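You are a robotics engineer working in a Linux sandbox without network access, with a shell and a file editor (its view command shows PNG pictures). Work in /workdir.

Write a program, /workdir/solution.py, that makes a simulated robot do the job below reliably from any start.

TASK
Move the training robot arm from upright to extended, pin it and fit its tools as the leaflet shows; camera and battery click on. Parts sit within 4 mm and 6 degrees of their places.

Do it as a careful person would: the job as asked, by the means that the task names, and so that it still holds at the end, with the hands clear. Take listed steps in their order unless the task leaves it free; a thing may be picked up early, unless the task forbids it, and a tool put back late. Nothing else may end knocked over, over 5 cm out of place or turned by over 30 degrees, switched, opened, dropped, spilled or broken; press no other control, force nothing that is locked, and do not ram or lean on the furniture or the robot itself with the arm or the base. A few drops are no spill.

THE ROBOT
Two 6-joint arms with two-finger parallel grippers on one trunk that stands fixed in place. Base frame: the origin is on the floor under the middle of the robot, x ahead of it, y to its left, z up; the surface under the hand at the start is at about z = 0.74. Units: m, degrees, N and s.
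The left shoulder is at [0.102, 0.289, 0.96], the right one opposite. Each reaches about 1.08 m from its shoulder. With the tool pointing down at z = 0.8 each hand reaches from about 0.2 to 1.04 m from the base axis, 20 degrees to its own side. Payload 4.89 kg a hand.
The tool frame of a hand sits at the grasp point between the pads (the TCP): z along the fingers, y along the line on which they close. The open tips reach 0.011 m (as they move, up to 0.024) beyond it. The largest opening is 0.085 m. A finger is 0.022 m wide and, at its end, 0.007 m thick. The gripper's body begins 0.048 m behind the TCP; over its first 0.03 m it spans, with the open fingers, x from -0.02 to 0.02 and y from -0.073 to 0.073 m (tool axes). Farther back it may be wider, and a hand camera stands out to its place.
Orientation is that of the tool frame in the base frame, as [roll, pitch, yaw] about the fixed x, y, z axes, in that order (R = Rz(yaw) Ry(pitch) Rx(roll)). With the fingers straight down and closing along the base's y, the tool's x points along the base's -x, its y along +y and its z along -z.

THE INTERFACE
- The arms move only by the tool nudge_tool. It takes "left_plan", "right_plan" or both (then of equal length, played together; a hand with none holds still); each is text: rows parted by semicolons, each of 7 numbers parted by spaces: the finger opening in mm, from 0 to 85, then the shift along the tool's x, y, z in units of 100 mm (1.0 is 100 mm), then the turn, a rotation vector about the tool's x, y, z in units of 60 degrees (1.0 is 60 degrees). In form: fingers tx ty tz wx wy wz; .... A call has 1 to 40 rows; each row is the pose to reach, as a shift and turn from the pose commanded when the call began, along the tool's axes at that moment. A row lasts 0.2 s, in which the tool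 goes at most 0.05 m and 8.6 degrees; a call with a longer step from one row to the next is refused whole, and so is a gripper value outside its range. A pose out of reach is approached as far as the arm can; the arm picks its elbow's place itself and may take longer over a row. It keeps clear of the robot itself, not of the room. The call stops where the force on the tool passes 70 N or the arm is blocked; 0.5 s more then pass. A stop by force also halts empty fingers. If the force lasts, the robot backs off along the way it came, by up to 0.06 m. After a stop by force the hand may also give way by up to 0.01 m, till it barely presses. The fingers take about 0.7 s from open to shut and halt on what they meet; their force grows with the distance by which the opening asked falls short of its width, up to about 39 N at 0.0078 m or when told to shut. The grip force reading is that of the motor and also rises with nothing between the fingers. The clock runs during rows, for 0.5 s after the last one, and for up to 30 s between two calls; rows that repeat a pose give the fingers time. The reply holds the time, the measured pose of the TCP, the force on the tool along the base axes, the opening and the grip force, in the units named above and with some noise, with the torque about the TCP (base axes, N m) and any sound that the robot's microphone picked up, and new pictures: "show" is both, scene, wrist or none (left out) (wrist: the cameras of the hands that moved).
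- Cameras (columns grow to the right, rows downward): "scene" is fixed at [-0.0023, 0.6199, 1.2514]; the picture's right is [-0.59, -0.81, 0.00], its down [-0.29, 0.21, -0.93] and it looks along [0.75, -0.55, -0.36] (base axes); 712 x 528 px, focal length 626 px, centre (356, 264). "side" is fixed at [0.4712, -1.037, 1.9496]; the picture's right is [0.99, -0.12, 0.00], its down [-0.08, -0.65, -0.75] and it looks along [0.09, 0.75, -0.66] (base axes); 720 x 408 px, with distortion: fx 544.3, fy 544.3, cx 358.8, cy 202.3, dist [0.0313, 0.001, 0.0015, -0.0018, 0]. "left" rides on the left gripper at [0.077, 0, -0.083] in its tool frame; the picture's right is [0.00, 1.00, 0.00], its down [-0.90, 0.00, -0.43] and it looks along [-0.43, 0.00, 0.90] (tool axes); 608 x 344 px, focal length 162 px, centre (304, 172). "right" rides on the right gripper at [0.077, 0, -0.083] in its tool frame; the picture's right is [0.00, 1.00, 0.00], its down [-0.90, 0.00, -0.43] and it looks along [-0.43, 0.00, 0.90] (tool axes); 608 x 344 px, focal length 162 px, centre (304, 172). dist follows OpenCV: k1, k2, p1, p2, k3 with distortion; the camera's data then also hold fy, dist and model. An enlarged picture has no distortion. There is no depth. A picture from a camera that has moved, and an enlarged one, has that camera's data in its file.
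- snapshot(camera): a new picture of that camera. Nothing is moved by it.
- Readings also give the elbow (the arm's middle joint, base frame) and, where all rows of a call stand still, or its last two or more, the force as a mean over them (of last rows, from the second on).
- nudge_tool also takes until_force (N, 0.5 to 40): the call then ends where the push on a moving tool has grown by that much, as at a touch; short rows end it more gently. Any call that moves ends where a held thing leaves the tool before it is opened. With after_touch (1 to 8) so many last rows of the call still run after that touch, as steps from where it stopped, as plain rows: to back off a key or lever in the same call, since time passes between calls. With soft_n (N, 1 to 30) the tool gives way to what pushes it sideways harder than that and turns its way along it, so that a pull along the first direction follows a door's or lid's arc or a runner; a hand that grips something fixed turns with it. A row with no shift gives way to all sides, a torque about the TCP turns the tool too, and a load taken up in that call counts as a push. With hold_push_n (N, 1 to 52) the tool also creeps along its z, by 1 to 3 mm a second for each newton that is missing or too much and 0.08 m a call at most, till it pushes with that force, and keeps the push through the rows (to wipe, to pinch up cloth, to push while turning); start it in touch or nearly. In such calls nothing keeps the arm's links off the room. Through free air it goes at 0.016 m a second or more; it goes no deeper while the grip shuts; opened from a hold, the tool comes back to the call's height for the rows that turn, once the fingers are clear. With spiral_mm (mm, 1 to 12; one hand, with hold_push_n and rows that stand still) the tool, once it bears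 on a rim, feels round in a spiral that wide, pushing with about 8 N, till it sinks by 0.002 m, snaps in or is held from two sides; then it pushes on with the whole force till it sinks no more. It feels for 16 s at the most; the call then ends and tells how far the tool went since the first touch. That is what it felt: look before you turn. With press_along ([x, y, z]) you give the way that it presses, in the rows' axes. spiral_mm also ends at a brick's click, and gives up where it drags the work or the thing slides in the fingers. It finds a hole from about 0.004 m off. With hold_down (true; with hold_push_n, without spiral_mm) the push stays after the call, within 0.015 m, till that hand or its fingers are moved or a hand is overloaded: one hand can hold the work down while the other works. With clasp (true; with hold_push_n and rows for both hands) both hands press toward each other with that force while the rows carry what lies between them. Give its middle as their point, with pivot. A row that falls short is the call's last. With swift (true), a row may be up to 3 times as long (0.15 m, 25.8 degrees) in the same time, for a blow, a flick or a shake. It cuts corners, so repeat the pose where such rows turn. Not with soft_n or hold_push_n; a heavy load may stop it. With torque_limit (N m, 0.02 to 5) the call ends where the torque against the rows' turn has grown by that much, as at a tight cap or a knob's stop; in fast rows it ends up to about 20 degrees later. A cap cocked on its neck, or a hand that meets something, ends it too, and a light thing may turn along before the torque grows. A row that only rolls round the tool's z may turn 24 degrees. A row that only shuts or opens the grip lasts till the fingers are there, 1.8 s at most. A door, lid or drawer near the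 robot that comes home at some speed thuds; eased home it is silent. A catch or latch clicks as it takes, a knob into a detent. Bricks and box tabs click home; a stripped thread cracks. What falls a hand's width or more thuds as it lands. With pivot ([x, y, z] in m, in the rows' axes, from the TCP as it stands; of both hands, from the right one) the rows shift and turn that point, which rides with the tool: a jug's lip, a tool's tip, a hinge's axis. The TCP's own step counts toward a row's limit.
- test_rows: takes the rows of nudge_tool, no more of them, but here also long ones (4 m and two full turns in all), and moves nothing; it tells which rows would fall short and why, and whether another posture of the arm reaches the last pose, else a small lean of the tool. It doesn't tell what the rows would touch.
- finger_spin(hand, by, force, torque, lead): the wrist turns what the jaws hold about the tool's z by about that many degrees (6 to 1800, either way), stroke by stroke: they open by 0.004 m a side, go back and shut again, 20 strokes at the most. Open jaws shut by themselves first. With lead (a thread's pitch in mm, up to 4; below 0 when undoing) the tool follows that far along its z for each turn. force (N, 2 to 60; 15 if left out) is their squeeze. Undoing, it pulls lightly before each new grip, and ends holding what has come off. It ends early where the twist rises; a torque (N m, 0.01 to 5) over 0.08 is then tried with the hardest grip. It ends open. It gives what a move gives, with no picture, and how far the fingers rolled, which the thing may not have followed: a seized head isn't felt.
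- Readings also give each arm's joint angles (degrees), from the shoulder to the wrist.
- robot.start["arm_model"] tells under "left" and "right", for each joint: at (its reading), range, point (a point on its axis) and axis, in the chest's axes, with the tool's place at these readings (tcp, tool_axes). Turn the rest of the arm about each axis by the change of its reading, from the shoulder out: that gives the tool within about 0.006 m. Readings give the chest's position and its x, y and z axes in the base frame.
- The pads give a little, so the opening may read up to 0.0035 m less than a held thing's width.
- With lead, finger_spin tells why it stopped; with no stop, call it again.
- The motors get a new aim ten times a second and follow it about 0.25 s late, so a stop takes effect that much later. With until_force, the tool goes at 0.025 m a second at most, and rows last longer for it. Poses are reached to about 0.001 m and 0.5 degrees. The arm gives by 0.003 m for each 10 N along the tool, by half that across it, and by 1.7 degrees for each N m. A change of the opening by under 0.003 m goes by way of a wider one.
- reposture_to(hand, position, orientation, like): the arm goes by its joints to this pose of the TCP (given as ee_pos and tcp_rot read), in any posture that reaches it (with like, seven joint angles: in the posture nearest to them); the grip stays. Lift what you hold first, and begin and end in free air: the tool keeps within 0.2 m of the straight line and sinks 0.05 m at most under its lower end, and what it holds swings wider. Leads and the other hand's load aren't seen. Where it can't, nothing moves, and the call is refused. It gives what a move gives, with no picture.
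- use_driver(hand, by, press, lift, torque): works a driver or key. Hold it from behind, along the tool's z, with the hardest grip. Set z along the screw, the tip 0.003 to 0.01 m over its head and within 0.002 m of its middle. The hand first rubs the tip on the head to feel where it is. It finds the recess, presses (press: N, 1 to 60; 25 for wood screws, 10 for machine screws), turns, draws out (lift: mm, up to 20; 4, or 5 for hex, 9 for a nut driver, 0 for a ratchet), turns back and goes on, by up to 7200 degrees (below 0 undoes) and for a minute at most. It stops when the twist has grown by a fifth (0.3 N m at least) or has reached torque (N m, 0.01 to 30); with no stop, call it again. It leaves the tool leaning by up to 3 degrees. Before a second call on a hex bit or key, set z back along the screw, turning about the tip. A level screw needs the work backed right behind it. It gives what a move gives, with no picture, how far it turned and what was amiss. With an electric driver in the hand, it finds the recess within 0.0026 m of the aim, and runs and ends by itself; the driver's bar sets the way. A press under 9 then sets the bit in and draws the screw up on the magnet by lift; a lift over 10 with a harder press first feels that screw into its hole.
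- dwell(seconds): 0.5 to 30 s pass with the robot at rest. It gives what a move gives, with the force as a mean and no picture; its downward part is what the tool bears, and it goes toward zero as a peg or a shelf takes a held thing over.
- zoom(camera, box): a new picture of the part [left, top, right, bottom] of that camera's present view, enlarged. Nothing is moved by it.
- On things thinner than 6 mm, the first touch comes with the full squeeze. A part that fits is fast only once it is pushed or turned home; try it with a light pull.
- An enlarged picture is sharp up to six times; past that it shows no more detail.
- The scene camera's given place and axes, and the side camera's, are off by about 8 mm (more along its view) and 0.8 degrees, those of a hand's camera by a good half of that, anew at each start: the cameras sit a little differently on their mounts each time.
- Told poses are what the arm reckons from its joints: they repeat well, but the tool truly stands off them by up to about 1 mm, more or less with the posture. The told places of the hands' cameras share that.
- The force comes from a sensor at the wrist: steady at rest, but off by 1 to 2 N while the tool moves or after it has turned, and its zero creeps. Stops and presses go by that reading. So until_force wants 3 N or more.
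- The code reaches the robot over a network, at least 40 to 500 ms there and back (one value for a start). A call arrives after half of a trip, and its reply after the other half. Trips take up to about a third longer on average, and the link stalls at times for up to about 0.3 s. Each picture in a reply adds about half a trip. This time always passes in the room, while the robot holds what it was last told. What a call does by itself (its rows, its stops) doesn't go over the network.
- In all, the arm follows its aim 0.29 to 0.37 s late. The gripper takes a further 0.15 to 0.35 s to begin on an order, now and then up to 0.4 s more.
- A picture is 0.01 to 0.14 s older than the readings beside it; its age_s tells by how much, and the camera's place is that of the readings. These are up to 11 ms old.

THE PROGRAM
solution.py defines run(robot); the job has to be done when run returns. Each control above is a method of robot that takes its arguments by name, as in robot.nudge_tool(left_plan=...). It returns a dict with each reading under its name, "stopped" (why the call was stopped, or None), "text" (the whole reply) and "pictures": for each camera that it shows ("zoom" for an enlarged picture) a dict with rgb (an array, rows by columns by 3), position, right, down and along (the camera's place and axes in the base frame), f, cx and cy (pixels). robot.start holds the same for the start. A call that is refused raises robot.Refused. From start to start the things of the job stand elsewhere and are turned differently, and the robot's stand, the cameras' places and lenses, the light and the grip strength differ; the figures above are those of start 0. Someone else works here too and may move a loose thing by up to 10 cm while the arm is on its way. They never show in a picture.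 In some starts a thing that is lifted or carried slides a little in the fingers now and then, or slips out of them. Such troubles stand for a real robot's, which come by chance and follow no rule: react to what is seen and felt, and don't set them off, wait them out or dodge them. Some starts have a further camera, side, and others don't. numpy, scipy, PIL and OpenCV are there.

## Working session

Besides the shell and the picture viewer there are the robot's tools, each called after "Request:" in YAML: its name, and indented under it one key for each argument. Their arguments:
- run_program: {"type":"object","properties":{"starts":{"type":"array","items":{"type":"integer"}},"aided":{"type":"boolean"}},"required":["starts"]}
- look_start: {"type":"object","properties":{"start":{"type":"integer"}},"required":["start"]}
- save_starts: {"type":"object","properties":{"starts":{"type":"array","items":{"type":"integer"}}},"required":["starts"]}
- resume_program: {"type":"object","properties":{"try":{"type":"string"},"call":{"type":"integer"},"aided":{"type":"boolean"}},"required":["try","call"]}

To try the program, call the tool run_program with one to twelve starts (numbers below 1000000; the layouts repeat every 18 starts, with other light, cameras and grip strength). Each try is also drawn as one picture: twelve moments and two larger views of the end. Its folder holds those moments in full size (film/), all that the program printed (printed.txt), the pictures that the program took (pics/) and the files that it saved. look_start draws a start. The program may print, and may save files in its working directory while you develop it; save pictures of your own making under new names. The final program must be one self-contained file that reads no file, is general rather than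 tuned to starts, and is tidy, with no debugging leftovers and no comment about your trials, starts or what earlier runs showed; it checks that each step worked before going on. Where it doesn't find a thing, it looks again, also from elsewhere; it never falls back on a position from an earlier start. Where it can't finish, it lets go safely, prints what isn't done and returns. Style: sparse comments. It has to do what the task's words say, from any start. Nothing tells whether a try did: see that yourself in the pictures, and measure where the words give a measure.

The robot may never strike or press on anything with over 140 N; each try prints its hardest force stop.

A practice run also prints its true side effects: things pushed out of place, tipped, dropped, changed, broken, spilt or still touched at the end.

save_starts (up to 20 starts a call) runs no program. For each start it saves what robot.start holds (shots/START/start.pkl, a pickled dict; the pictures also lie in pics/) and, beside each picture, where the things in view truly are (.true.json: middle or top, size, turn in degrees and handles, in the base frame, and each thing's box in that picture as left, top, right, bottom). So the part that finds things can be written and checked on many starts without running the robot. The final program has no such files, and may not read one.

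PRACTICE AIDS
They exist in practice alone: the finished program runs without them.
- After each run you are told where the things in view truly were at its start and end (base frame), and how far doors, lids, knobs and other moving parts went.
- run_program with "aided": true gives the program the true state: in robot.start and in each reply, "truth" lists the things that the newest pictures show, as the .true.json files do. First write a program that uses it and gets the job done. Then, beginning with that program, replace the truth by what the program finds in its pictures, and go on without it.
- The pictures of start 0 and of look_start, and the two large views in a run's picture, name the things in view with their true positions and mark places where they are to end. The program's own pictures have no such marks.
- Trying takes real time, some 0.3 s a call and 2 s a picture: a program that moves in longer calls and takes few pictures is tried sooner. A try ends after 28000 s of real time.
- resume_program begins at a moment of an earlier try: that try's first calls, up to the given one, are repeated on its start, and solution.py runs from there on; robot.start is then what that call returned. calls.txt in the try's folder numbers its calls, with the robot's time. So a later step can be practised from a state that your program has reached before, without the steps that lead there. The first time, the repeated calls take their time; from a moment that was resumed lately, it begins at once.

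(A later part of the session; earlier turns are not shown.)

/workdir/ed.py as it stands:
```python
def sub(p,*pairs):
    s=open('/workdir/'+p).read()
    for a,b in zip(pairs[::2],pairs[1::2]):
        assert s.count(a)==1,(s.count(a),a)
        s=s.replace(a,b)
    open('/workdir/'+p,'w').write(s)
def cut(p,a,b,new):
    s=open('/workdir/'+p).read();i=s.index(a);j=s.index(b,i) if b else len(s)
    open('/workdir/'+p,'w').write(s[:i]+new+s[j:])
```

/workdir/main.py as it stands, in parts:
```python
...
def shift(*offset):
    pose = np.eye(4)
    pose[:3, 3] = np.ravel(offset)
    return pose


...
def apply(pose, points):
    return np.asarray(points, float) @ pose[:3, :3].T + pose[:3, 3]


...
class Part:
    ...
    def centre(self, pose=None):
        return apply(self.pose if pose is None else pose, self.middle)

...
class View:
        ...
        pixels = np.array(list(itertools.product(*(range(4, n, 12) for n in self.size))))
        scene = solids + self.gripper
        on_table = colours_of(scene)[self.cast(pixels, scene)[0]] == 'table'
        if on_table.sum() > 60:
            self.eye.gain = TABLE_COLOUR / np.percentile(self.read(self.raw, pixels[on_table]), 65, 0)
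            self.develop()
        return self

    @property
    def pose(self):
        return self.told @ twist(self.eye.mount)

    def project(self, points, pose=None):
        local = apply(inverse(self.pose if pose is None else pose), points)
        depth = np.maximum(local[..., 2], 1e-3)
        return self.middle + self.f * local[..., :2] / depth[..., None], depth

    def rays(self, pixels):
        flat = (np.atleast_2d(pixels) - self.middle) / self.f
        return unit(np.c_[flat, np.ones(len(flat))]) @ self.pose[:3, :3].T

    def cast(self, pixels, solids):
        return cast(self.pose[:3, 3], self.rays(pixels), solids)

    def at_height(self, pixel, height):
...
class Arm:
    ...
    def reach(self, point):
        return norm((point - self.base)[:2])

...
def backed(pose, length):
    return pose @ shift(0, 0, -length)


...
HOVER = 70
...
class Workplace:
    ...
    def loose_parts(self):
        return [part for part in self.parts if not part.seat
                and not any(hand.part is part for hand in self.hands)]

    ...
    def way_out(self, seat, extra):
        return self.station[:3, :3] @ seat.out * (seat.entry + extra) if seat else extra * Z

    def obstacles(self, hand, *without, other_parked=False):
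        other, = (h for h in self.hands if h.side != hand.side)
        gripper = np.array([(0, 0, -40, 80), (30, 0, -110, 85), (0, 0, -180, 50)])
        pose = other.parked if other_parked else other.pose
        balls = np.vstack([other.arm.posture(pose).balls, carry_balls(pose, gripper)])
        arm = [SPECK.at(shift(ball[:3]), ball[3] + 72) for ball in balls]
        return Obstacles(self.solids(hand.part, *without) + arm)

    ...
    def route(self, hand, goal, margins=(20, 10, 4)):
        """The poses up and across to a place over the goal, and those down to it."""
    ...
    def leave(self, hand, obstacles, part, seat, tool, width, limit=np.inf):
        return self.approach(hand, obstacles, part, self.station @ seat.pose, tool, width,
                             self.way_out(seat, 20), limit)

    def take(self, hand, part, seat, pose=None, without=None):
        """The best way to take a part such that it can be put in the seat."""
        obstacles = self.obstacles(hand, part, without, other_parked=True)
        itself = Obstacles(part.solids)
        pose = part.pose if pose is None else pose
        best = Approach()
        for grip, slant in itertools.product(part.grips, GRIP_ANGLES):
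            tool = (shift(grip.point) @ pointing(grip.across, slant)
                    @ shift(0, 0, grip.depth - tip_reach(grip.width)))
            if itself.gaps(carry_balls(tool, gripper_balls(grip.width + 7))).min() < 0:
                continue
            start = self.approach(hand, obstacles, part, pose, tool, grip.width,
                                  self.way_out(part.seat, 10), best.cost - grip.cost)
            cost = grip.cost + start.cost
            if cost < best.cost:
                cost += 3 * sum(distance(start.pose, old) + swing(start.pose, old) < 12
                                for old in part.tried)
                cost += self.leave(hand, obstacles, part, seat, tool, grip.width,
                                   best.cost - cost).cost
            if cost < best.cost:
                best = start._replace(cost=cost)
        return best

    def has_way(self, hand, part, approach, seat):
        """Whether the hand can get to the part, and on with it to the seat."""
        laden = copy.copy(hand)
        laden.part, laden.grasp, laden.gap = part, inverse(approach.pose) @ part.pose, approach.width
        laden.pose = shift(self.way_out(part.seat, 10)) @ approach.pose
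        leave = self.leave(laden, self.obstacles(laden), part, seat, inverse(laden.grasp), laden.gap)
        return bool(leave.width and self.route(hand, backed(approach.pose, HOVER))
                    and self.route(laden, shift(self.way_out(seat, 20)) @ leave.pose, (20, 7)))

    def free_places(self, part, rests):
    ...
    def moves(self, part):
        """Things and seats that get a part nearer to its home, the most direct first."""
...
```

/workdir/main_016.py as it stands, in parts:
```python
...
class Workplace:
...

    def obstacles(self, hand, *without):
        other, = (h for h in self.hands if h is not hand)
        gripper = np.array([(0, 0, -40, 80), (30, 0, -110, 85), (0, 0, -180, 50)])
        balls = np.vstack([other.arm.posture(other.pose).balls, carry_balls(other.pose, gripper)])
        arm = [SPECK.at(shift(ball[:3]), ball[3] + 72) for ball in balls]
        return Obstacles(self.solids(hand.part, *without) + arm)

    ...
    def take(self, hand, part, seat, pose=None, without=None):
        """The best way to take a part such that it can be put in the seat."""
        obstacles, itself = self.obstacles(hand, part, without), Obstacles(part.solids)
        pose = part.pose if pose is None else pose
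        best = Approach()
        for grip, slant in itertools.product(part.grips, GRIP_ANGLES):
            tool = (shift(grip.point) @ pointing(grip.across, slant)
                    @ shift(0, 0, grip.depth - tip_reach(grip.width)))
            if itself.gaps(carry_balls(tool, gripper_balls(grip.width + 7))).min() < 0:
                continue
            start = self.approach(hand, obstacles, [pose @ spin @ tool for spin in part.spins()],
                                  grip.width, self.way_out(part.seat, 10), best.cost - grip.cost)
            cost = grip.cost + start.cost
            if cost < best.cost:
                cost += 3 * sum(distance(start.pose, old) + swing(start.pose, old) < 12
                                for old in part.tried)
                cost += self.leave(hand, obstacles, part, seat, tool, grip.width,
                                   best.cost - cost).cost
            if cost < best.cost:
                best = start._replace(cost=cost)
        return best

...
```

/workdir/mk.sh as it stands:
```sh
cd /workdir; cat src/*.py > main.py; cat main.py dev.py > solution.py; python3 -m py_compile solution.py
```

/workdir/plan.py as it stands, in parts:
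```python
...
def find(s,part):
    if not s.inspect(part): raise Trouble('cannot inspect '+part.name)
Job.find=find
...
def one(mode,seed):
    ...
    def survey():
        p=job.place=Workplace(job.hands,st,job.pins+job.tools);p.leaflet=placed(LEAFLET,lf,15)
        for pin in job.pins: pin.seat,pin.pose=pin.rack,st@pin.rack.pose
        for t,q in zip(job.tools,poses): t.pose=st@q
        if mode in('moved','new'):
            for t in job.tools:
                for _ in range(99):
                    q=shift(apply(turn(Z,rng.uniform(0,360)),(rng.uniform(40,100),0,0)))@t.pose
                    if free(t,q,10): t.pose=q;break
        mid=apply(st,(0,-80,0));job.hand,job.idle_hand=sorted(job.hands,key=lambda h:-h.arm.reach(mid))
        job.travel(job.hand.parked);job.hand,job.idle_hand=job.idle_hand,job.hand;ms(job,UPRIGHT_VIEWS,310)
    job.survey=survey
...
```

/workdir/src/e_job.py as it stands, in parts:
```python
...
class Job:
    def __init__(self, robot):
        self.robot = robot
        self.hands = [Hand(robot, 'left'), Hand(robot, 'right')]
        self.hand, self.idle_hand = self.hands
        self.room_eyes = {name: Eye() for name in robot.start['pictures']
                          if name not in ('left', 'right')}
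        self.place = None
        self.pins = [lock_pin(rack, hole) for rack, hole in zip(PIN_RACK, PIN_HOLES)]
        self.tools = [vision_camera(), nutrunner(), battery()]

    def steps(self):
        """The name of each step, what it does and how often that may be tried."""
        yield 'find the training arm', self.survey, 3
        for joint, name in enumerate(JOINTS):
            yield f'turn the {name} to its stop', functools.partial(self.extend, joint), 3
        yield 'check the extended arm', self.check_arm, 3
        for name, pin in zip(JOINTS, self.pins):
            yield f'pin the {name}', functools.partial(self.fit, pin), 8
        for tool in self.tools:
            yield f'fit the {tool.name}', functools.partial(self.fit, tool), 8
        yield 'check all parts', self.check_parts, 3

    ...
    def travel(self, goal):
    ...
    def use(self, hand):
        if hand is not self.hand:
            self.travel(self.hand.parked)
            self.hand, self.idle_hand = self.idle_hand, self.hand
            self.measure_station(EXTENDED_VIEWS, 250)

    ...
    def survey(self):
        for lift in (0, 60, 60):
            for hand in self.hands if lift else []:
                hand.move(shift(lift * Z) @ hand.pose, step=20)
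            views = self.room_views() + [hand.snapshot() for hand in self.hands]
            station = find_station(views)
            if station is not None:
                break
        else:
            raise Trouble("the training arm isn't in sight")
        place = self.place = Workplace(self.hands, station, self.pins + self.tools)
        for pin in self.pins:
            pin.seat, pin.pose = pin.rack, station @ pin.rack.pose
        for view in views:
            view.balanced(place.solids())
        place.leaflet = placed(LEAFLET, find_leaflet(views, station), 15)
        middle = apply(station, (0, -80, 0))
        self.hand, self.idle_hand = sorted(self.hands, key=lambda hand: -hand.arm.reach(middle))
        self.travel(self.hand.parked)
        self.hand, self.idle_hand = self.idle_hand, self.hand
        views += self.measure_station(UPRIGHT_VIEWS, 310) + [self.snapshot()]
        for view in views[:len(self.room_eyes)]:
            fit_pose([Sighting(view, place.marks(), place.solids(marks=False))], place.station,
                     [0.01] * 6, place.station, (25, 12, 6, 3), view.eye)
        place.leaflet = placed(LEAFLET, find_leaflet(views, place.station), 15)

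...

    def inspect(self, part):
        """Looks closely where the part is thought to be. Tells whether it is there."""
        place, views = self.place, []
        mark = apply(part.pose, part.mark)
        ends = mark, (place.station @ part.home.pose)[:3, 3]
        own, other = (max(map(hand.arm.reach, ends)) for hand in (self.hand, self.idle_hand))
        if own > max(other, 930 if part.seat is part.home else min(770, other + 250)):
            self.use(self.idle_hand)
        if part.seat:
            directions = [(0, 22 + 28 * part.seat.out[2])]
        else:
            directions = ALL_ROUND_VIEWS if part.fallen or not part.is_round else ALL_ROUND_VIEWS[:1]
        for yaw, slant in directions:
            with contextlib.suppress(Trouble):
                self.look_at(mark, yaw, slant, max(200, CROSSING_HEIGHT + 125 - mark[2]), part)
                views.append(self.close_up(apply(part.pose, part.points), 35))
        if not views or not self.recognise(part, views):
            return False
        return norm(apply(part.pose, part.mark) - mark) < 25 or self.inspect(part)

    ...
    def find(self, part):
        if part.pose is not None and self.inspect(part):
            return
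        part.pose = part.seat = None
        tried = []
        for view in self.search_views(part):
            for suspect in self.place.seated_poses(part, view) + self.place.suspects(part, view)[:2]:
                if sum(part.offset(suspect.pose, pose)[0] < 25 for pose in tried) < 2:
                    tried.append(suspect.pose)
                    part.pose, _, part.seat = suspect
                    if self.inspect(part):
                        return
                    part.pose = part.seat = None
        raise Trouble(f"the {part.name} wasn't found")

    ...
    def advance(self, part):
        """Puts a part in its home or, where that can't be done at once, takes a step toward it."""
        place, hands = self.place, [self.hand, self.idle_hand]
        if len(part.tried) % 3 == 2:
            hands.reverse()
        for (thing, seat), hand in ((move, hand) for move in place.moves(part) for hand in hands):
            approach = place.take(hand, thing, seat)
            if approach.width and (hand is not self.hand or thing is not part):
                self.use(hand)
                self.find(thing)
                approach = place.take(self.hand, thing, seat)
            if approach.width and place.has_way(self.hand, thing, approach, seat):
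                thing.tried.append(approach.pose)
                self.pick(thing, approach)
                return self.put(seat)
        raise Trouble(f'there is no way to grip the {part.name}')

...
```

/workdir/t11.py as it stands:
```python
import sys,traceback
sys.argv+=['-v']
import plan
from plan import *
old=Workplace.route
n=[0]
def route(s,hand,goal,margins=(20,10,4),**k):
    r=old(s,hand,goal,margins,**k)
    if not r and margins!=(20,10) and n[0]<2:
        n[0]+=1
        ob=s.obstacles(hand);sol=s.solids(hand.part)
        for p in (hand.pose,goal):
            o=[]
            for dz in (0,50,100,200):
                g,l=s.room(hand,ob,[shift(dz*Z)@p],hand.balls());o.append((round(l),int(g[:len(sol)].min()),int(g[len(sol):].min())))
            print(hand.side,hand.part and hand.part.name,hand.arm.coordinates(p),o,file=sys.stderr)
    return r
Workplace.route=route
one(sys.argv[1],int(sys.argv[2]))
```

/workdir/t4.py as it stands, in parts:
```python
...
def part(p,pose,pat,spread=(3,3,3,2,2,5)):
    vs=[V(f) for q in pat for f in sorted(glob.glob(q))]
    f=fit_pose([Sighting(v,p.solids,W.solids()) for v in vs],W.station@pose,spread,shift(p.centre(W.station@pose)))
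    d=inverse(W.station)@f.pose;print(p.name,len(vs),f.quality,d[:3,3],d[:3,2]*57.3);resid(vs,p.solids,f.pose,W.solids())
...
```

```bash
cd /workdir && export OMP_NUM_THREADS=1 && python3 - <<'EOF'
from ed import *
sub('src/e_job.py','''    def inspect(self, part):
        """Looks closely where the part is thought to be. Tells whether it is there."""
        place, views = self.place, []
        mark = apply(part.pose, part.mark)
        ends = mark, (place.station @ part.home.pose)[:3, 3]
        own, other = (max(map(hand.arm.reach, ends)) for hand in (self.hand, self.idle_hand))
        if own > max(other, 930 if part.seat is part.home else min(770, other + 250)):
            self.use(self.idle_hand)
        if part.seat:''','''    def hand_for(self, part):
        ends = part.centre(), (self.place.station @ part.home.pose)[:3, 3]
        own, other = (max(map(hand.arm.reach, ends)) for hand in (self.hand, self.idle_hand))
        comfortable = 930 if part.seat is part.home else min(770, other + 250)
        return self.idle_hand if own > max(other, comfortable) else self.hand

    def inspect(self, part, hand):
        """Looks closely where the part is thought to be. Tells whether it is there."""
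        self.use(hand)
        mark, views = apply(part.pose, part.mark), []
        if part.seat:''',
"< 25 or self.inspect(part)","< 25 or self.inspect(part, hand)",
"        if part.pose is not None and self.inspect(part):","        if part.pose is not None and self.inspect(part, self.hand_for(part)):",
"                    if self.inspect(part):","                    if self.inspect(part, self.hand_for(part)):",
"""                self.use(hand)
                self.find(thing)
                approach = place.take(self.hand, thing, seat)
            if approach.width and place.has_way(self.hand, thing, approach, seat):""",
"""                if not self.inspect(thing, hand):
                    self.find(thing)
                approach = place.take(self.hand, thing, seat)
            if approach.width and place.has_way(self.hand, thing, approach, seat):""")
sub('plan.py',"s.inspect(part)","s.inspect(part,s.hand_for(part))")
EOF
sh mk.sh; (for i in 1 2 7 52 49; do python3 t11.py fallen $i 2>&1; done > o1.txt & for i in 51 6 16 24; do python3 t11.py fallen $i 2>&1; done > o2.txt; wait); cat o1.txt o2.txt
```

```text
right camera [ 46. 609. 781. -45.  -1. -89.] [(31, 10, 203), (31, 1, 176), (31, -7, 154), (31, 36, 131)]
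right camera [ 36. 653. 982.  45.   0. -90.] [(26, 23, 373), (26, 67, 378), (26, 113, 383), (26, 171, 374)]
left camera [-44. 581. 781. -45.  -1.  91.] [(27, 10, 353), (27, 1, 354), (27, -7, 359), (27, 36, 323)]
left camera [-50. 558. 791.  -0. -45.   0.] [(37, 20, 244), (37, 70, 214), (37, 80, 188), (37, 80, 153)]
1 [560. 150.] ok camera [ -78. -147.   22.] z[-0.  9.  0.] x[ 0. -0.  9.] {'ms': 'llrlrlrlrlrlrlr', 'cost': 17, 'puts': 7}  49s
left None [-60. 588. 912. -17. -10. -60.] [(46, 120, 170), (49, 125, 159), (53, 131, 145), (64, 131, 108)]
left None [-65. 667. 833.  10. -28.  20.] [(40, 18, 48), (40, 36, 6), (40, 54, -29), (40, 83, -61)]
left None [-60. 588. 912. -17. -10. -60.] [(46, 120, 170), (49, 125, 159), (53, 131, 145), (64, 131, 108)]
left None [-65. 667. 833.  10. -28.  20.] [(40, 18, 48), (40, 36, 6), (40, 54, -29), (40, 83, -61)]
2 [560.   0.] ok battery [-170. -167.   15.] z[-8. -3.  0.] x[0. 0. 9.] {'ms': 'rrlrlr', 'cost': 12, 'puts': 7}  30s
left None [-62. 543. 911. -17. -10. -60.] [(39, 55, 188), (42, 58, 175), (46, 83, 157), (57, 107, 124)]
left None [-64. 672. 833.  30.  -5. -99.] [(51, 11, 35), (49, 14, 2), (45, 17, -20), (34, 20, -38)]
left None [-62. 543. 911. -17. -10. -60.] [(39, 55, 188), (42, 58, 175), (46, 83, 157), (57, 107, 124)]
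left None [-64. 672. 833.  30.  -5.  81.] [(31, 11, 35), (31, 14, 2), (31, 17, -20), (31, 20, -38)]
7 [460.  50.] ok battery [ -98. -189.   15.] z[-1. -9.  0.] x[0. 0. 9.] {'ms': 'rrlrlr', 'cost': 16, 'puts': 7}  32s
left None [-59. 717. 911. -17. -10. -60.] [(66, 83, 123), (66, 91, 112), (66, 100, 103), (64, 112, 81)]
left None [-63. 781. 833.   1. -30.   2.] [(44, 3, 54), (44, 8, 13), (44, 16, -20), (44, 31, -49)]
left None [-59. 717. 911. -17. -10. -60.] [(66, 83, 123), (66, 91, 112), (66, 100, 103), (64, 112, 81)]
left None [-63. 781. 833.   1. -30.   2.] [(44, 3, 54), (44, 8, 13), (44, 16, -20), (44, 31, -49)]
52 [660.  50.] ok battery [-197. -323.   15.] z[-9. -0.  0.] x[0. 0. 9.] {'ms': 'rrlrlr', 'cost': 12, 'puts': 7}  35s
49 [760. -50.] ok pin [ 51. 121.   9.] z[6. 6. 0.] x[-0. -0.  9.] {'ms': 'rrlrlr', 'cost': 16, 'puts': 6}  7s
51 [460.  50.] FAIL fit the camera: there is no way to grip the camera camera [-185. -283.   14.] z[ 0.  0. -9.] x[-2. -9. -0.] {'ms': 'rrl', 'cost': 8, 'puts': 3}  23s
6 [760.  50.] FAIL fit the camera: there is no way to grip the camera camera [ -23. -347.   13.] z[6. 6. 0.] x[-6.  6.  0.] {'ms': 'rrlr', 'cost': 7, 'puts': 3}  23s
16 [660.  50.] FAIL fit the camera: there is no way to grip the camera camera [-100. -109.   13.] z[7. 5. 0.] x[-5.  7.  0.] {'ms': 'rrlr', 'cost': 7, 'puts': 3}  37s
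24 [760.  50.] FAIL fit the camera: there is no way to grip the camera camera [ -86. -291.   22.] z[9. 0. 0.] x[-0. -0.  9.] {'ms': 'rrlr', 'cost': 7, 'puts': 3}  23s
```

```bash
cd /workdir && export OMP_NUM_THREADS=1 && python3 - <<'EOF'
from ed import *
sub('src/d_place.py','''    def obstacles(self, hand, *without, other_parked=False):
        other, = (h for h in self.hands if h.side != hand.side)
        gripper = np.array([(0, 0, -40, 80), (30, 0, -110, 85), (0, 0, -180, 50)])
        pose = other.parked if other_parked else other.pose
''','''    def obstacles(self, hand, *without):
        """What a hand has to keep clear of. The idle hand starts once the busy one is parked."""
        busy, idle = self.hands
        other, pose = (idle, idle.pose) if hand.side == busy.side else (busy, busy.parked)
        gripper = np.array([(0, 0, -40, 80), (30, 0, -110, 85), (0, 0, -180, 50)])
''',"self.obstacles(hand, part, without, other_parked=True)","self.obstacles(hand, part, without)",
'''    def has_way(self, hand, part, approach, seat):
        """Whether the hand can get to the part, and on with it to the seat."""
        laden = copy.copy(hand)
''','''    def transfer(self, hand, part, seat):
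        """The way to take a part, if the hand can get to it and on with it to the seat."""
        approach = self.take(hand, part, seat)
        if not approach.width or not self.route(hand, backed(approach.pose, HOVER)):
            return None
        laden = copy.copy(hand)
''','''        return bool(leave.width and self.route(hand, backed(approach.pose, HOVER))
                    and self.route(laden, shift(self.way_out(seat, 20)) @ leave.pose, (20, 7)))
''','''        if leave.width and self.route(laden, shift(self.way_out(seat, 20)) @ leave.pose, (20, 6)):
            return approach
        return None
''')
sub('src/e_job.py',"        self.hand, self.idle_hand = self.hands\n","",
"    def steps(self):",'''    @property
    def hand(self):
        return self.hands[0]

    @property
    def idle_hand(self):
        return self.hands[1]

    def steps(self):''',
"""            self.hand, self.idle_hand = self.idle_hand, self.hand
            self.measure""","""            self.hands.reverse()
            self.measure""",
"""        self.hand, self.idle_hand = sorted(self.hands, key=lambda hand: -hand.arm.reach(middle))
        self.travel(self.hand.parked)
        self.hand, self.idle_hand = self.idle_hand, self.hand
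""","""        self.hands.sort(key=lambda hand: -hand.arm.reach(middle))
        self.travel(self.hand.parked)
        self.hands.reverse()
""","for hand in (self.hand, self.idle_hand))","for hand in self.hands)")
cut('src/e_job.py',"        place, hands = self.place, [self.hand, self.idle_hand]","                thing.tried.append",
'''        place, hands = self.place, self.hands[::-1 if len(part.tried) % 3 == 2 else 1]
        for (thing, seat), hand in ((move, hand) for move in place.moves(part) for hand in hands):
            approach = place.transfer(hand, thing, seat)
            if approach and (hand is not self.hand or thing is not part):
                if not self.inspect(thing, hand):
                    self.find(thing)
                approach = place.transfer(self.hand, thing, seat)
            if approach:
''')
sub('plan.py',"job.hand,job.idle_hand=sorted(job.hands,key=lambda h:-h.arm.reach(mid))","job.hands.sort(key=lambda h:-h.arm.reach(mid))","job.hand,job.idle_hand=job.idle_hand,job.hand","job.hands.reverse()")
EOF
sh mk.sh; grep -n "idle_hand" resume.py replay.py grab.py; (python3 plan.py same 0 9 > o1.txt &  python3 plan.py same 9 18 > o2.txt; wait); cat o1.txt o2.txt; cp main.py main_018.py
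```

```text
9 [560.  50.] ok  {'ms': 'rrlr', 'cost': 15, 'puts': 6}  5s
```

Request:
run_program:
  starts: [18,19,20,21,22,23,24,25,26,27,28,29]
  aided: true

```text
start 18: the program ran to its end; ended at 520 s after 218 calls; force stops 0; side effects: none; picture: runs/019_start18/film.png
truly, at the start (base frame, m): lock pin middle [0.697, 0.415, 0.774], turned -90.0 degrees; lock pin middle [0.697, 0.365, 0.774], turned -90.0 degrees; lock pin middle [0.697, 0.315, 0.774], turned -90.0 degrees; model nutrunner middle [0.602, -0.105, 0.816], turned -94.0 degrees; round battery middle [0.617, -0.036, 0.755], turned -22.0 degrees; vision camera middle [0.577, 0.131, 0.754], turned 169.0 degrees; wrist ring middle [0.71, 0.208, 1.095], turned to -0.0 degrees (shut 0.0, open 75.0); forearm middle [0.738, 0.201, 1.024], turned to -0.0 degrees (shut 0.0, open 55.0); upper arm middle [0.71, 0.2, 0.895], turned to -0.0 degrees (shut 0.0, open 50.0)
truly, at the end (base frame, m): lock pin middle [0.705, 0.218, 0.835], turned -90.0 degrees; lock pin middle [0.705, 0.095, 0.936], turned -90.0 degrees; lock pin middle [0.705, -0.03, 0.898], turned -90.0 degrees; model nutrunner middle [0.71, -0.085, 0.877], turned -97.0 degrees; round battery middle [0.71, -0.085, 0.961], turned 19.0 degrees; vision camera middle [0.738, 0.023, 0.937], turned -90.0 degrees
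truly, parts that move: wrist ring turns from 0 (shut) to 75 (open) degrees: -0 at the start, -0 to 75 on the way, 75 at the end; forearm turns from 0 (shut) to 55 (open) degrees: -0 at the start, -0 to 55 on the way, 55 at the end; upper arm turns from 0 (shut) to 50 (open) degrees: -0 at the start, -0 to 50 on the way, 50 at the end
[216] The arm is extended and pinned, and its tools are fitted.

start 19: the program ran to its end; ended at 499 s after 219 calls; force stops 0; side effects: none; picture: runs/019_start19/film.png
truly, at the start (base frame, m): lock pin middle [0.547, 0.365, 0.774], turned -90.0 degrees; lock pin middle [0.547, 0.315, 0.774], turned -90.0 degrees; lock pin middle [0.547, 0.265, 0.774], turned -90.0 degrees; model nutrunner middle [0.646, -0.342, 0.816], turned -164.0 degrees; round battery middle [0.398, 0.1, 0.755], turned -146.0 degrees; vision camera middle [0.46, -0.03, 0.754], turned 52.0 degrees; wrist ring middle [0.56, 0.158, 1.095], turned to -0.0 degrees (shut 0.0, open 75.0); forearm middle [0.588, 0.151, 1.024], turned to -0.0 degrees (shut 0.0, open 55.0); upper arm middle [0.56, 0.15, 0.895], turned to -0.0 degrees (shut 0.0, open 50.0); leaflet middle [0.874, 0.401, 0.873], turned -99.0 degrees
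truly, at the end (base frame, m): lock pin middle [0.555, 0.168, 0.835], turned -90.0 degrees; lock pin middle [0.555, 0.044, 0.936], turned -90.0 degrees; lock pin middle [0.555, -0.08, 0.898], turned -90.0 degrees; model nutrunner middle [0.56, -0.135, 0.877], turned -158.0 degrees; round battery middle [0.56, -0.135, 0.961], turned -146.0 degrees; vision camera middle [0.588, -0.027, 0.937], turned -90.0 degrees
truly, parts that move: wrist ring turns from 0 (shut) to 75 (open) degrees: -0 at the start, -0 to 75 on the way, 75 at the end; forearm turns from 0 (shut) to 55 (open) degrees: -0 at the start, -0 to 55 on the way, 55 at the end; upper arm turns from 0 (shut) to 50 (open) degrees: -0 at the start, -0 to 50 on the way, 50 at the end
[217] The arm is extended and pinned, and its tools are fitted.

start 20: the program ran to its end; ended at 519 s after 240 calls; force stops 0; side effects: none; picture: runs/019_start20/film.png
truly, at the start (base frame, m): lock pin middle [0.547, 0.215, 0.774], turned -90.0 degrees; lock pin middle [0.547, 0.165, 0.774], turned -90.0 degrees; lock pin middle [0.547, 0.115, 0.774], turned -90.0 degrees; model nutrunner middle [0.441, -0.306, 0.816], turned -153.0 degrees; round battery middle [0.347, -0.145, 0.755], turned 171.0 degrees; vision camera middle [0.374, 0.014, 0.754], turned -99.0 degrees; forearm middle [0.588, 0.001, 1.024], turned to -0.0 degrees (shut 0.0, open 55.0); wrist ring middle [0.56, 0.008, 1.095], turned to -0.0 degrees (shut 0.0, open 75.0); upper arm middle [0.56, 0.0, 0.895], turned to -0.0 degrees (shut 0.0, open 50.0); leaflet middle [0.751, 0.19, 0.873], turned -75.0 degrees
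truly, at the end (base frame, m): lock pin middle [0.555, 0.018, 0.835], turned -90.0 degrees; lock pin middle [0.555, -0.106, 0.936], turned -90.0 degrees; lock pin middle [0.555, -0.23, 0.898], turned -90.0 degrees; model nutrunner middle [0.56, -0.285, 0.877], turned -150.0 degrees; round battery middle [0.56, -0.285, 0.961], turned 168.0 degrees; vision camera middle [0.588, -0.177, 0.937], turned -90.0 degrees
truly, parts that move: forearm turns from 0 (shut) to 55 (open) degrees: -0 at the start, -0 to 55 on the way, 55 at the end; wrist ring turns from 0 (shut) to 75 (open) degrees: -0 at the start, -0 to 75 on the way, 75 at the end; upper arm turns from 0 (shut) to 50 (open) degrees: -0 at the start, -0 to 50 on the way, 50 at the end
[204] Trying again: the battery isn't where it was.
[239] The arm is extended and pinned, and its tools are fitted.

start 21: the program ran to its end; ended at 425 s after 204 calls; force stops 0; side effects: none; picture: runs/019_start21/film.png
truly, at the start (base frame, m): lock pin middle [0.497, 0.165, 0.774], turned -90.0 degrees; lock pin middle [0.497, 0.115, 0.774], turned -90.0 degrees; lock pin middle [0.497, 0.065, 0.774], turned -90.0 degrees; model nutrunner middle [0.439, -0.203, 0.816], turned -65.0 degrees; round battery middle [0.35, -0.417, 0.755], turned 103.0 degrees; vision camera middle [0.308, -0.357, 0.754], turned -106.0 degrees; wrist ring middle [0.51, -0.042, 1.095], turned to -0.0 degrees (shut 0.0, open 75.0); forearm middle [0.538, -0.049, 1.024], turned to -0.0 degrees (shut 0.0, open 55.0); upper arm middle [0.51, -0.05, 0.895], turned to -0.0 degrees (shut 0.0, open 50.0); leaflet middle [0.732, 0.261, 0.873], turned -96.0 degrees; small clip box middle [0.815, -0.65, 0.764], turned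 -90.0 degrees; small clip bin middle [0.833, -0.65, 0.777], turned -91.0 degrees
truly, at the end (base frame, m): lock pin middle [0.504, -0.032, 0.835], turned -90.0 degrees; lock pin middle [0.505, -0.155, 0.936], turned -90.0 degrees; lock pin middle [0.505, -0.28, 0.898], turned -90.0 degrees; model nutrunner middle [0.51, -0.334, 0.877], turned -68.0 degrees; round battery middle [0.51, -0.334, 0.961], turned 103.0 degrees; vision camera middle [0.538, -0.227, 0.937], turned -90.0 degrees
truly, parts that move: wrist ring turns from 0 (shut) to 75 (open) degrees: -0 at the start, -0 to 75 on the way, 75 at the end; forearm turns from 0 (shut) to 55 (open) degrees: -0 at the start, -0 to 55 on the way, 55 at the end; upper arm turns from 0 (shut) to 50 (open) degrees: -0 at the start, -0 to 50 on the way, 50 at the end
[203] The arm is extended and pinned, and its tools are fitted.

start 22: the program ran to its end; ended at 552 s after 265 calls; force stops 0; side effects: none; picture: runs/019_start22/film.png
truly, at the start (base frame, m): lock pin middle [0.857, -0.27, 0.774], turned -135.0 degrees; lock pin middle [0.822, -0.305, 0.774], turned -135.0 degrees; lock pin middle [0.786, -0.341, 0.774], turned -135.0 degrees; model nutrunner middle [0.39, -0.738, 0.816], turned 66.0 degrees; round battery middle [0.666, -0.253, 0.755], turned 154.0 degrees; vision camera middle [0.51, -0.484, 0.754], turned 85.0 degrees; wrist ring middle [0.72, -0.425, 1.095], turned to -0.0 degrees (shut 0.0, open 75.0); forearm middle [0.735, -0.45, 1.024], turned to -0.0 degrees (shut 0.0, open 55.0); upper arm middle [0.714, -0.431, 0.895], turned to -0.0 degrees (shut 0.0, open 50.0)
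truly, at the end (base frame, m): lock pin middle [0.723, -0.415, 0.835], turned -135.0 degrees; lock pin middle [0.636, -0.502, 0.936], turned -135.0 degrees; lock pin middle [0.548, -0.59, 0.898], turned -135.0 degrees; model nutrunner middle [0.513, -0.633, 0.877], turned -31.0 degrees; round battery middle [0.513, -0.633, 0.961], turned 169.0 degrees; vision camera middle [0.609, -0.576, 0.937], turned -135.0 degrees; wrist ring middle [0.544, -0.602, 0.881], turned to 75.0 degrees (shut 0.0, open 75.0)
truly, parts that move: wrist ring turns from 0 (shut) to 75 (open) degrees: -0 at the start, -0 to 75 on the way, 75 at the end; forearm turns from 0 (shut) to 55 (open) degrees: -0 at the start, -0 to 55 on the way, 55 at the end; upper arm turns from 0 (shut) to 50 (open) degrees: -0 at the start, -0 to 50 on the way, 50 at the end
[146] Trying again: the camera slipped out of the fingers.
[194] Trying again: the nutrunner slipped out of the fingers.
[264] The arm is extended and pinned, and its tools are fitted.

start 23: the program ran to its end; ended at 549 s after 241 calls; force stops 0; side effects: none; picture: runs/019_start23/film.png
truly, at the start (base frame, m): lock pin middle [0.447, 0.265, 0.774], turned -90.0 degrees; lock pin middle [0.447, 0.215, 0.774], turned -90.0 degrees; lock pin middle [0.447, 0.165, 0.774], turned -90.0 degrees; model nutrunner middle [0.271, -0.234, 0.816], turned -50.0 degrees; round battery middle [0.24, -0.125, 0.755], turned -27.0 degrees; vision camera middle [0.29, 0.061, 0.754], turned -66.0 degrees; forearm middle [0.488, 0.051, 1.024], turned to -0.0 degrees (shut 0.0, open 55.0); wrist ring middle [0.46, 0.058, 1.095], turned to -0.0 degrees (shut 0.0, open 75.0); upper arm middle [0.46, 0.05, 0.895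], turned to -0.0 degrees (shut 0.0, open 50.0); leaflet middle [0.805, 0.323, 0.873], turned -90.0 degrees
truly, at the end (base frame, m): lock pin middle [0.455, 0.068, 0.835], turned -90.0 degrees; lock pin middle [0.455, -0.056, 0.936], turned -90.0 degrees; lock pin middle [0.455, -0.18, 0.898], turned -90.0 degrees; model nutrunner middle [0.46, -0.235, 0.877], turned -44.0 degrees; round battery middle [0.46, -0.235, 0.961], turned -23.0 degrees; vision camera middle [0.488, -0.127, 0.937], turned -90.0 degrees
truly, parts that move: forearm turns from 0 (shut) to 55 (open) degrees: -0 at the start, -0 to 55 on the way, 55 at the end; wrist ring turns from 0 (shut) to 75 (open) degrees: -0 at the start, -0 to 75 on the way, 75 at the end; upper arm turns from 0 (shut) to 50 (open) degrees: -0 at the start, -0 to 50 on the way, 50 at the end
[240] The arm is extended and pinned, and its tools are fitted.

start 24: the program ran to its end; ended at 498 s after 225 calls; force stops 0; side effects: none; picture: runs/019_start24/film.png
truly, at the start (base frame, m): lock pin middle [0.747, 0.265, 0.774], turned -90.0 degrees; lock pin middle [0.747, 0.215, 0.774], turned -90.0 degrees; lock pin middle [0.747, 0.165, 0.774], turned -90.0 degrees; model nutrunner middle [0.576, -0.085, 0.816], turned 82.0 degrees; round battery middle [0.643, -0.282, 0.755], turned 89.0 degrees; vision camera middle [0.646, -0.178, 0.754], turned -122.0 degrees; wrist ring middle [0.76, 0.058, 1.095], turned to -0.0 degrees (shut 0.0, open 75.0); forearm middle [0.788, 0.051, 1.024], turned to -0.0 degrees (shut 0.0, open 55.0); upper arm middle [0.76, 0.05, 0.895], turned to -0.0 degrees (shut 0.0, open 50.0)
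truly, at the end (base frame, m): lock pin middle [0.755, 0.068, 0.835], turned -90.0 degrees; lock pin middle [0.755, -0.056, 0.936], turned -90.0 degrees; lock pin middle [0.755, -0.18, 0.898], turned -90.0 degrees; model nutrunner middle [0.76, -0.235, 0.877], turned 91.0 degrees; round battery middle [0.76, -0.235, 0.961], turned 90.0 degrees; vision camera middle [0.788, -0.127, 0.937], turned -90.0 degrees
truly, parts that move: wrist ring turns from 0 (shut) to 75 (open) degrees: -0 at the start, -0 to 75 on the way, 75 at the end; forearm turns from 0 (shut) to 55 (open) degrees: -0 at the start, -0 to 55 on the way, 55 at the end; upper arm turns from 0 (shut) to 50 (open) degrees: -0 at the start, -0 to 50 on the way, 50 at the end
[223] The arm is extended and pinned, and its tools are fitted.

start 25: the program ran to its end; ended at 505 s after 222 calls; force stops 0; side effects: none; picture: runs/019_start25/film.png
truly, at the start (base frame, m): lock pin middle [0.447, 0.265, 0.774], turned -90.0 degrees; lock pin middle [0.447, 0.215, 0.774], turned -90.0 degrees; lock pin middle [0.447, 0.165, 0.774], turned -90.0 degrees; model nutrunner middle [0.357, -0.24, 0.816], turned -20.0 degrees; round battery middle [0.349, -0.11, 0.755], turned 170.0 degrees; vision camera middle [0.289, -0.018, 0.754], turned 28.0 degrees; forearm middle [0.488, 0.051, 1.024], turned to -0.0 degrees (shut 0.0, open 55.0); wrist ring middle [0.46, 0.058, 1.095], turned to -0.0 degrees (shut 0.0, open 75.0); upper arm middle [0.46, 0.05, 0.895], turned to -0.0 degrees (shut 0.0, open 50.0); leaflet middle [0.763, 0.23, 0.873], turned -86.0 degrees
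truly, at the end (base frame, m): lock pin middle [0.455, 0.068, 0.835], turned -90.0 degrees; lock pin middle [0.455, -0.056, 0.936], turned -90.0 degrees; lock pin middle [0.455, -0.18, 0.898], turned -90.0 degrees; model nutrunner middle [0.46, -0.235, 0.877], turned -18.0 degrees; round battery middle [0.46, -0.235, 0.961], turned 176.0 degrees; vision camera middle [0.488, -0.127, 0.937], turned -90.0 degrees
truly, parts that move: forearm turns from 0 (shut) to 55 (open) degrees: -0 at the start, -0 to 55 on the way, 55 at the end; wrist ring turns from 0 (shut) to 75 (open) degrees: -0 at the start, -0 to 75 on the way, 75 at the end; upper arm turns from 0 (shut) to 50 (open) degrees: -0 at the start, -0 to 50 on the way, 50 at the end
[221] The arm is extended and pinned, and its tools are fitted.

start 26: the program ran to its end; ended at 504 s after 223 calls; force stops 0; side effects: none; picture: runs/019_start26/film.png
truly, at the start (base frame, m): lock pin middle [0.547, 0.365, 0.774], turned -90.0 degrees; lock pin middle [0.547, 0.315, 0.774], turned -90.0 degrees; lock pin middle [0.547, 0.265, 0.774], turned -90.0 degrees; model nutrunner middle [0.373, -0.071, 0.816], turned -58.0 degrees; round battery middle [0.625, -0.224, 0.755], turned 68.0 degrees; vision camera middle [0.404, 0.263, 0.754], turned 15.0 degrees; wrist ring middle [0.56, 0.158, 1.095], turned to -0.0 degrees (shut 0.0, open 75.0); forearm middle [0.588, 0.151, 1.024], turned to -0.0 degrees (shut 0.0, open 55.0); upper arm middle [0.56, 0.15, 0.895], turned to -0.0 degrees (shut 0.0, open 50.0); leaflet middle [0.744, 0.323, 0.873], turned -84.0 degrees
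truly, at the end (base frame, m): lock pin middle [0.555, 0.168, 0.835], turned -90.0 degrees; lock pin middle [0.555, 0.045, 0.936], turned -90.0 degrees; lock pin middle [0.555, -0.08, 0.898], turned -90.0 degrees; model nutrunner middle [0.56, -0.135, 0.877], turned -65.0 degrees; round battery middle [0.56, -0.135, 0.961], turned 90.0 degrees; vision camera middle [0.588, -0.027, 0.937], turned -90.0 degrees
truly, parts that move: wrist ring turns from 0 (shut) to 75 (open) degrees: -0 at the start, -0 to 75 on the way, 75 at the end; forearm turns from 0 (shut) to 55 (open) degrees: -0 at the start, -0 to 55 on the way, 55 at the end; upper arm turns from 0 (shut) to 50 (open) degrees: -0 at the start, -0 to 50 on the way, 50 at the end
[221] The arm is extended and pinned, and its tools are fitted.

start 27: the program ran to its end; ended at 515 s after 224 calls; force stops 0; side effects: none; picture: runs/019_start27/film.png
truly, at the start (base frame, m): lock pin middle [0.547, 0.265, 0.774], turned -90.0 degrees; lock pin middle [0.547, 0.215, 0.774], turned -90.0 degrees; lock pin middle [0.547, 0.165, 0.774], turned -90.0 degrees; model nutrunner middle [0.558, -0.366, 0.816], turned -79.0 degrees; round battery middle [0.449, -0.011, 0.755], turned 108.0 degrees; vision camera middle [0.612, -0.358, 0.754], turned -91.0 degrees; wrist ring middle [0.56, 0.058, 1.095], turned to -0.0 degrees (shut 0.0, open 75.0); forearm middle [0.588, 0.051, 1.024], turned to -0.0 degrees (shut 0.0, open 55.0); upper arm middle [0.56, 0.05, 0.895], turned to -0.0 degrees (shut 0.0, open 50.0); leaflet middle [0.869, 0.26, 0.873], turned -95.0 degrees
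truly, at the end (base frame, m): lock pin middle [0.555, 0.068, 0.835], turned -90.0 degrees; lock pin middle [0.555, -0.056, 0.936], turned -90.0 degrees; lock pin middle [0.555, -0.18, 0.898], turned -90.0 degrees; model nutrunner middle [0.56, -0.235, 0.877], turned -82.0 degrees; round battery middle [0.56, -0.235, 0.961], turned 118.0 degrees; vision camera middle [0.588, -0.127, 0.937], turned -90.0 degrees
truly, parts that move: wrist ring turns from 0 (shut) to 75 (open) degrees: -0 at the start, -0 to 75 on the way, 75 at the end; forearm turns from 0 (shut) to 55 (open) degrees: -0 at the start, -0 to 55 on the way, 55 at the end; upper arm turns from 0 (shut) to 50 (open) degrees: -0 at the start, -0 to 50 on the way, 50 at the end
[223] The arm is extended and pinned, and its tools are fitted.

start 28: the program ran to its end; ended at 415 s after 207 calls; force stops 0; side effects: none; picture: runs/019_start28/film.png
truly, at the start (base frame, m): lock pin middle [0.647, 0.665, 0.774], turned -90.0 degrees; lock pin middle [0.647, 0.615, 0.774], turned -90.0 degrees; lock pin middle [0.647, 0.565, 0.774], turned -90.0 degrees; model nutrunner middle [0.536, 0.291, 0.816], turned 132.0 degrees; round battery middle [0.658, -0.051, 0.755], turned -98.0 degrees; vision camera middle [0.536, 0.601, 0.754], turned -134.0 degrees; wrist ring middle [0.66, 0.458, 1.095], turned to -0.0 degrees (shut 0.0, open 75.0); forearm middle [0.688, 0.451, 1.024], turned to -0.0 degrees (shut 0.0, open 55.0); upper arm middle [0.66, 0.45, 0.895], turned to -0.0 degrees (shut 0.0, open 50.0)
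truly, at the end (base frame, m): lock pin middle [0.655, 0.468, 0.835], turned -90.0 degrees; lock pin middle [0.655, 0.344, 0.936], turned -90.0 degrees; lock pin middle [0.655, 0.22, 0.898], turned -90.0 degrees; model nutrunner middle [0.66, 0.165, 0.877], turned 131.0 degrees; round battery middle [0.66, 0.165, 0.961], turned -99.0 degrees; vision camera middle [0.688, 0.273, 0.937], turned -90.0 degrees
truly, parts that move: wrist ring turns from 0 (shut) to 75 (open) degrees: -0 at the start, -0 to 75 on the way, 75 at the end; forearm turns from 0 (shut) to 55 (open) degrees: -0 at the start, -0 to 55 on the way, 55 at the end; upper arm turns from 0 (shut) to 50 (open) degrees: -0 at the start, -0 to 50 on the way, 50 at the end
[206] The arm is extended and pinned, and its tools are fitted.

start 29: the program ran to its end; ended at 617 s after 269 calls; force stops 0; side effects: none; picture: runs/019_start29/film.png
truly, at the start (base frame, m): lock pin middle [0.647, 0.365, 0.774], turned -90.0 degrees; lock pin middle [0.647, 0.315, 0.774], turned -90.0 degrees; lock pin middle [0.647, 0.265, 0.774], turned -90.0 degrees; model nutrunner middle [0.679, -0.2, 0.816], turned 124.0 degrees; round battery middle [0.726, -0.275, 0.755], turned 19.0 degrees; vision camera middle [0.557, -0.014, 0.754], turned 27.0 degrees; wrist ring middle [0.66, 0.158, 1.095], turned to -0.0 degrees (shut 0.0, open 75.0); forearm middle [0.688, 0.151, 1.024], turned to -0.0 degrees (shut 0.0, open 55.0); upper arm middle [0.66, 0.15, 0.895], turned to -0.0 degrees (shut 0.0, open 50.0); leaflet middle [0.911, 0.454, 0.873], turned -85.0 degrees
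truly, at the end (base frame, m): lock pin middle [0.655, 0.168, 0.835], turned -90.0 degrees; lock pin middle [0.655, 0.045, 0.936], turned -90.0 degrees; lock pin middle [0.655, -0.08, 0.898], turned -90.0 degrees; model nutrunner middle [0.66, -0.135, 0.877], turned 119.0 degrees; round battery middle [0.66, -0.135, 0.961], turned 15.0 degrees; vision camera middle [0.688, -0.027, 0.937], turned -90.0 degrees
truly, parts that move: wrist ring turns from 0 (shut) to 75 (open) degrees: -0 at the start, -0 to 75 on the way, 75 at the end; forearm turns from 0 (shut) to 55 (open) degrees: -0 at the start, -0 to 55 on the way, 55 at the end; upper arm turns from 0 (shut) to 50 (open) degrees: -0 at the start, -0 to 50 on the way, 50 at the end
[159] Trying again: the camera isn't where it was.
[267] The arm is extended and pinned, and its tools are fitted.
```

```bash
cd /workdir && python3 sm.py 019 22; df -h /workdir | tail -1; du -sh runs
```

```text
## 019_start18 calls 218 clock 519.8 cpu 29 home 0.4 0.9 0.7 0.2 0.2 0.1
   [69] INHAND off [ 0.6 -2.3 1.6] tilt 0.7 gap 0.0177 34.4 tcp [681.5 219.7 850.8]
## 019_start19 calls 219 clock 498.4 cpu 28 home 0.5 0.6 0.6 0.2 0.1 0.2
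## 019_start20 calls 240 clock 519.2 cpu 31 home 0.3 0.7 0.5 0.1 0.5 0.3
   [131] INHAND off [-0.8 0.1 1.7] tilt -3.3 gap 0.0177 31.1 tcp [ 472.1 -230.1 933.5]
   [134] measure_grasp pin False err [-0.3 0.1 0.4] yaw -13.2/-91.0 tilt 88.6/87 (0.3s)
   [202] TRUTH battery moved by [ -8. -52. 0.] to [0.339, -0.197, 0.755] yaw tilt 0 tcp
   [203] fit aim q=0.00 d=[ 0. 0. -0.][0. 0. 0.] battery at [-213.1 -144.1 15.9]
   >> Trying again: the battery isn't where it was.
   [220] INHAND off [-0.9 -0. 3.4] tilt -0.4 gap 0.0293 30.0 tcp [ 560.2 -284.1 1007.8]
   [221] measure_grasp battery True err [-0.7 0.3 -0.2] yaw 0.1/169.0 tilt 0.6/0 (0.3s)
   [223] measure_grasp battery False err [-0.5 0.5 -0.4] yaw 0.1/169.0 tilt 0.1/0 (0.3s)
## 019_start21 calls 204 clock 425.2 cpu 24 home 1.3 0.5 0.6 0.2 0.6 0.3
   [142] INHAND off [-2.1 0.1 2.2] tilt 0.7 gap 0.0439 21.0 tcp [ 541.9 -226. 985.1]
   [143] measure_grasp camera False err [-0.6 0.5 1.2] yaw -90.2/-90.0 tilt 1.1/1 (0.3s)
## 019_start22 calls 265 clock 551.8 cpu 36 home 0.2 0.5 0.5 0. 0.4 0.4
   [134] recognise camera True views 3 seat False err [ 0.3 -0.3 0.8] yaw 84.7/85.0 tilt 0.0/0 from home [227.7 140.3] (
   [145] INHAND off [ -83.3 -156.8 213.2] tilt 89.7 gap 0.0 26.2 tcp [ 599.3 -558.8 989.5]
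   [145] NOTE ['heard: thud', 'stopped in row 34 (right hand): the held thing left the tool; the commanded pose is now the 
   >> Trying again: the camera slipped out of the fingers.
   [158] recognise camera True views 3 seat False err [ 0.6 -1.1 0.9] yaw -128.0/-128.0 tilt 90.0/90 from home [242.1 9
   [170] INHAND off [4. 0.9 3.5] tilt 2.6 gap 0.044 30.9 tcp [ 596. -566.5 977.4]
   [171] measure_grasp camera True err [-0.5 -1.2 1. ] yaw -134.9/-135.0 tilt 0.6/3 (0.2s)
   [173] measure_grasp camera False err [-0.5 -0.4 1. ] yaw -134.8/-135.0 tilt 0.8/3 (0.2s)
   [174] INHAND off [ 1.1 0.3 -0.2] tilt 2.9 gap 0.044 30.9 tcp [ 597.1 -564.5 975.3]
   [193] INHAND off [-127.8 -21. 227.1] tilt 89.6 gap 0.0 24.6 tcp [ 389.6 -738.4 1045.8]
   [193] NOTE ['stopped in row 8 (right hand): the held thing left the tool; the commanded pose is now the measured one']
   >> Trying again: the nutrunner slipped out of the fingers.
   [195] TRUTH nutrunner moved by [ 3. -9. 0.] to [0.474, -0.933, 0.755] yaw tilt 90 tc
   [210] recognise nutrunner True views 3 seat False err [ 0.6 -0.4 1. ] yaw -168.5/108.0 tilt 90.0/90 from home [325.8 
   [244] INHAND off [1.2 0.4 9.9] tilt -0.3 gap 0.0296 31.6 tcp [ 666.7 -254.5 786.9]
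   [245] INHAND off [ 0.6 0.1 12.3] tilt -0.1 gap 0.0291 31.8 tcp [ 512.6 -633.9 1009.3]
   [246] measure_grasp battery True err [ 0.2 -1.1 0.3] yaw -0.4/169.0 tilt 0.1/0 (0.3s)
   [248] measure_grasp battery False err [ 0.2 -1. 0.6] yaw 0.1/169.0 tilt 0.1/0 (0.3s)
## 019_start23 calls 241 clock 548.9 cpu 34 home 0.1 0.3 0.2 0.3 0.2 0.1
   [143] recognise camera False views 3 seat False (0.2s)
## 019_start24 calls 225 clock 498.3 cpu 28 home 0.5 0.3 0.1 0.5 0.4 0.4
## 019_start25 calls 222 clock 504.6 cpu 27 home 0.3 0.2 0.2 0.4 0.7 0.5
## 019_start26 calls 223 clock 503.5 cpu 29 home 0. 0.3 0.4 0.3 0.4 0.4
   [66] recognise nutrunner False views 1 seat False (0.3s)
   [67] recognise nutrunner False views 1 seat False (0.3s)
   [68] recognise nutrunner False views 1 seat False (0.3s)
   [69] recognise nutrunner False views 1 seat False (0.3s)
## 019_start27 calls 224 clock 515.2 cpu 27 home 0.3 0.4 0.2 0.4 1. 0.7
## 019_start28 calls 207 clock 415.0 cpu 23 home 0.2 0.2 0.2 0.5 0.1 0.2
## 019_start29 calls 269 clock 616.5 cpu 34 home 0.2 0.5 0.5 0.3 0.3 0.2
   [157] TRUTH camera moved by [-27. 70. 0.] to [0.53, 0.056, 0.754] yaw 40 tilt 0 tcp
   [158] fit aim q=0.00 d=[ 0. -0. 0.][0. 0. 0.] camera at [-103. -164.4 13.8] 
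   >> Trying again: the camera isn't where it was.
/dev/vda        252G  5.0G   77G   7% /
3.4G	runs
```

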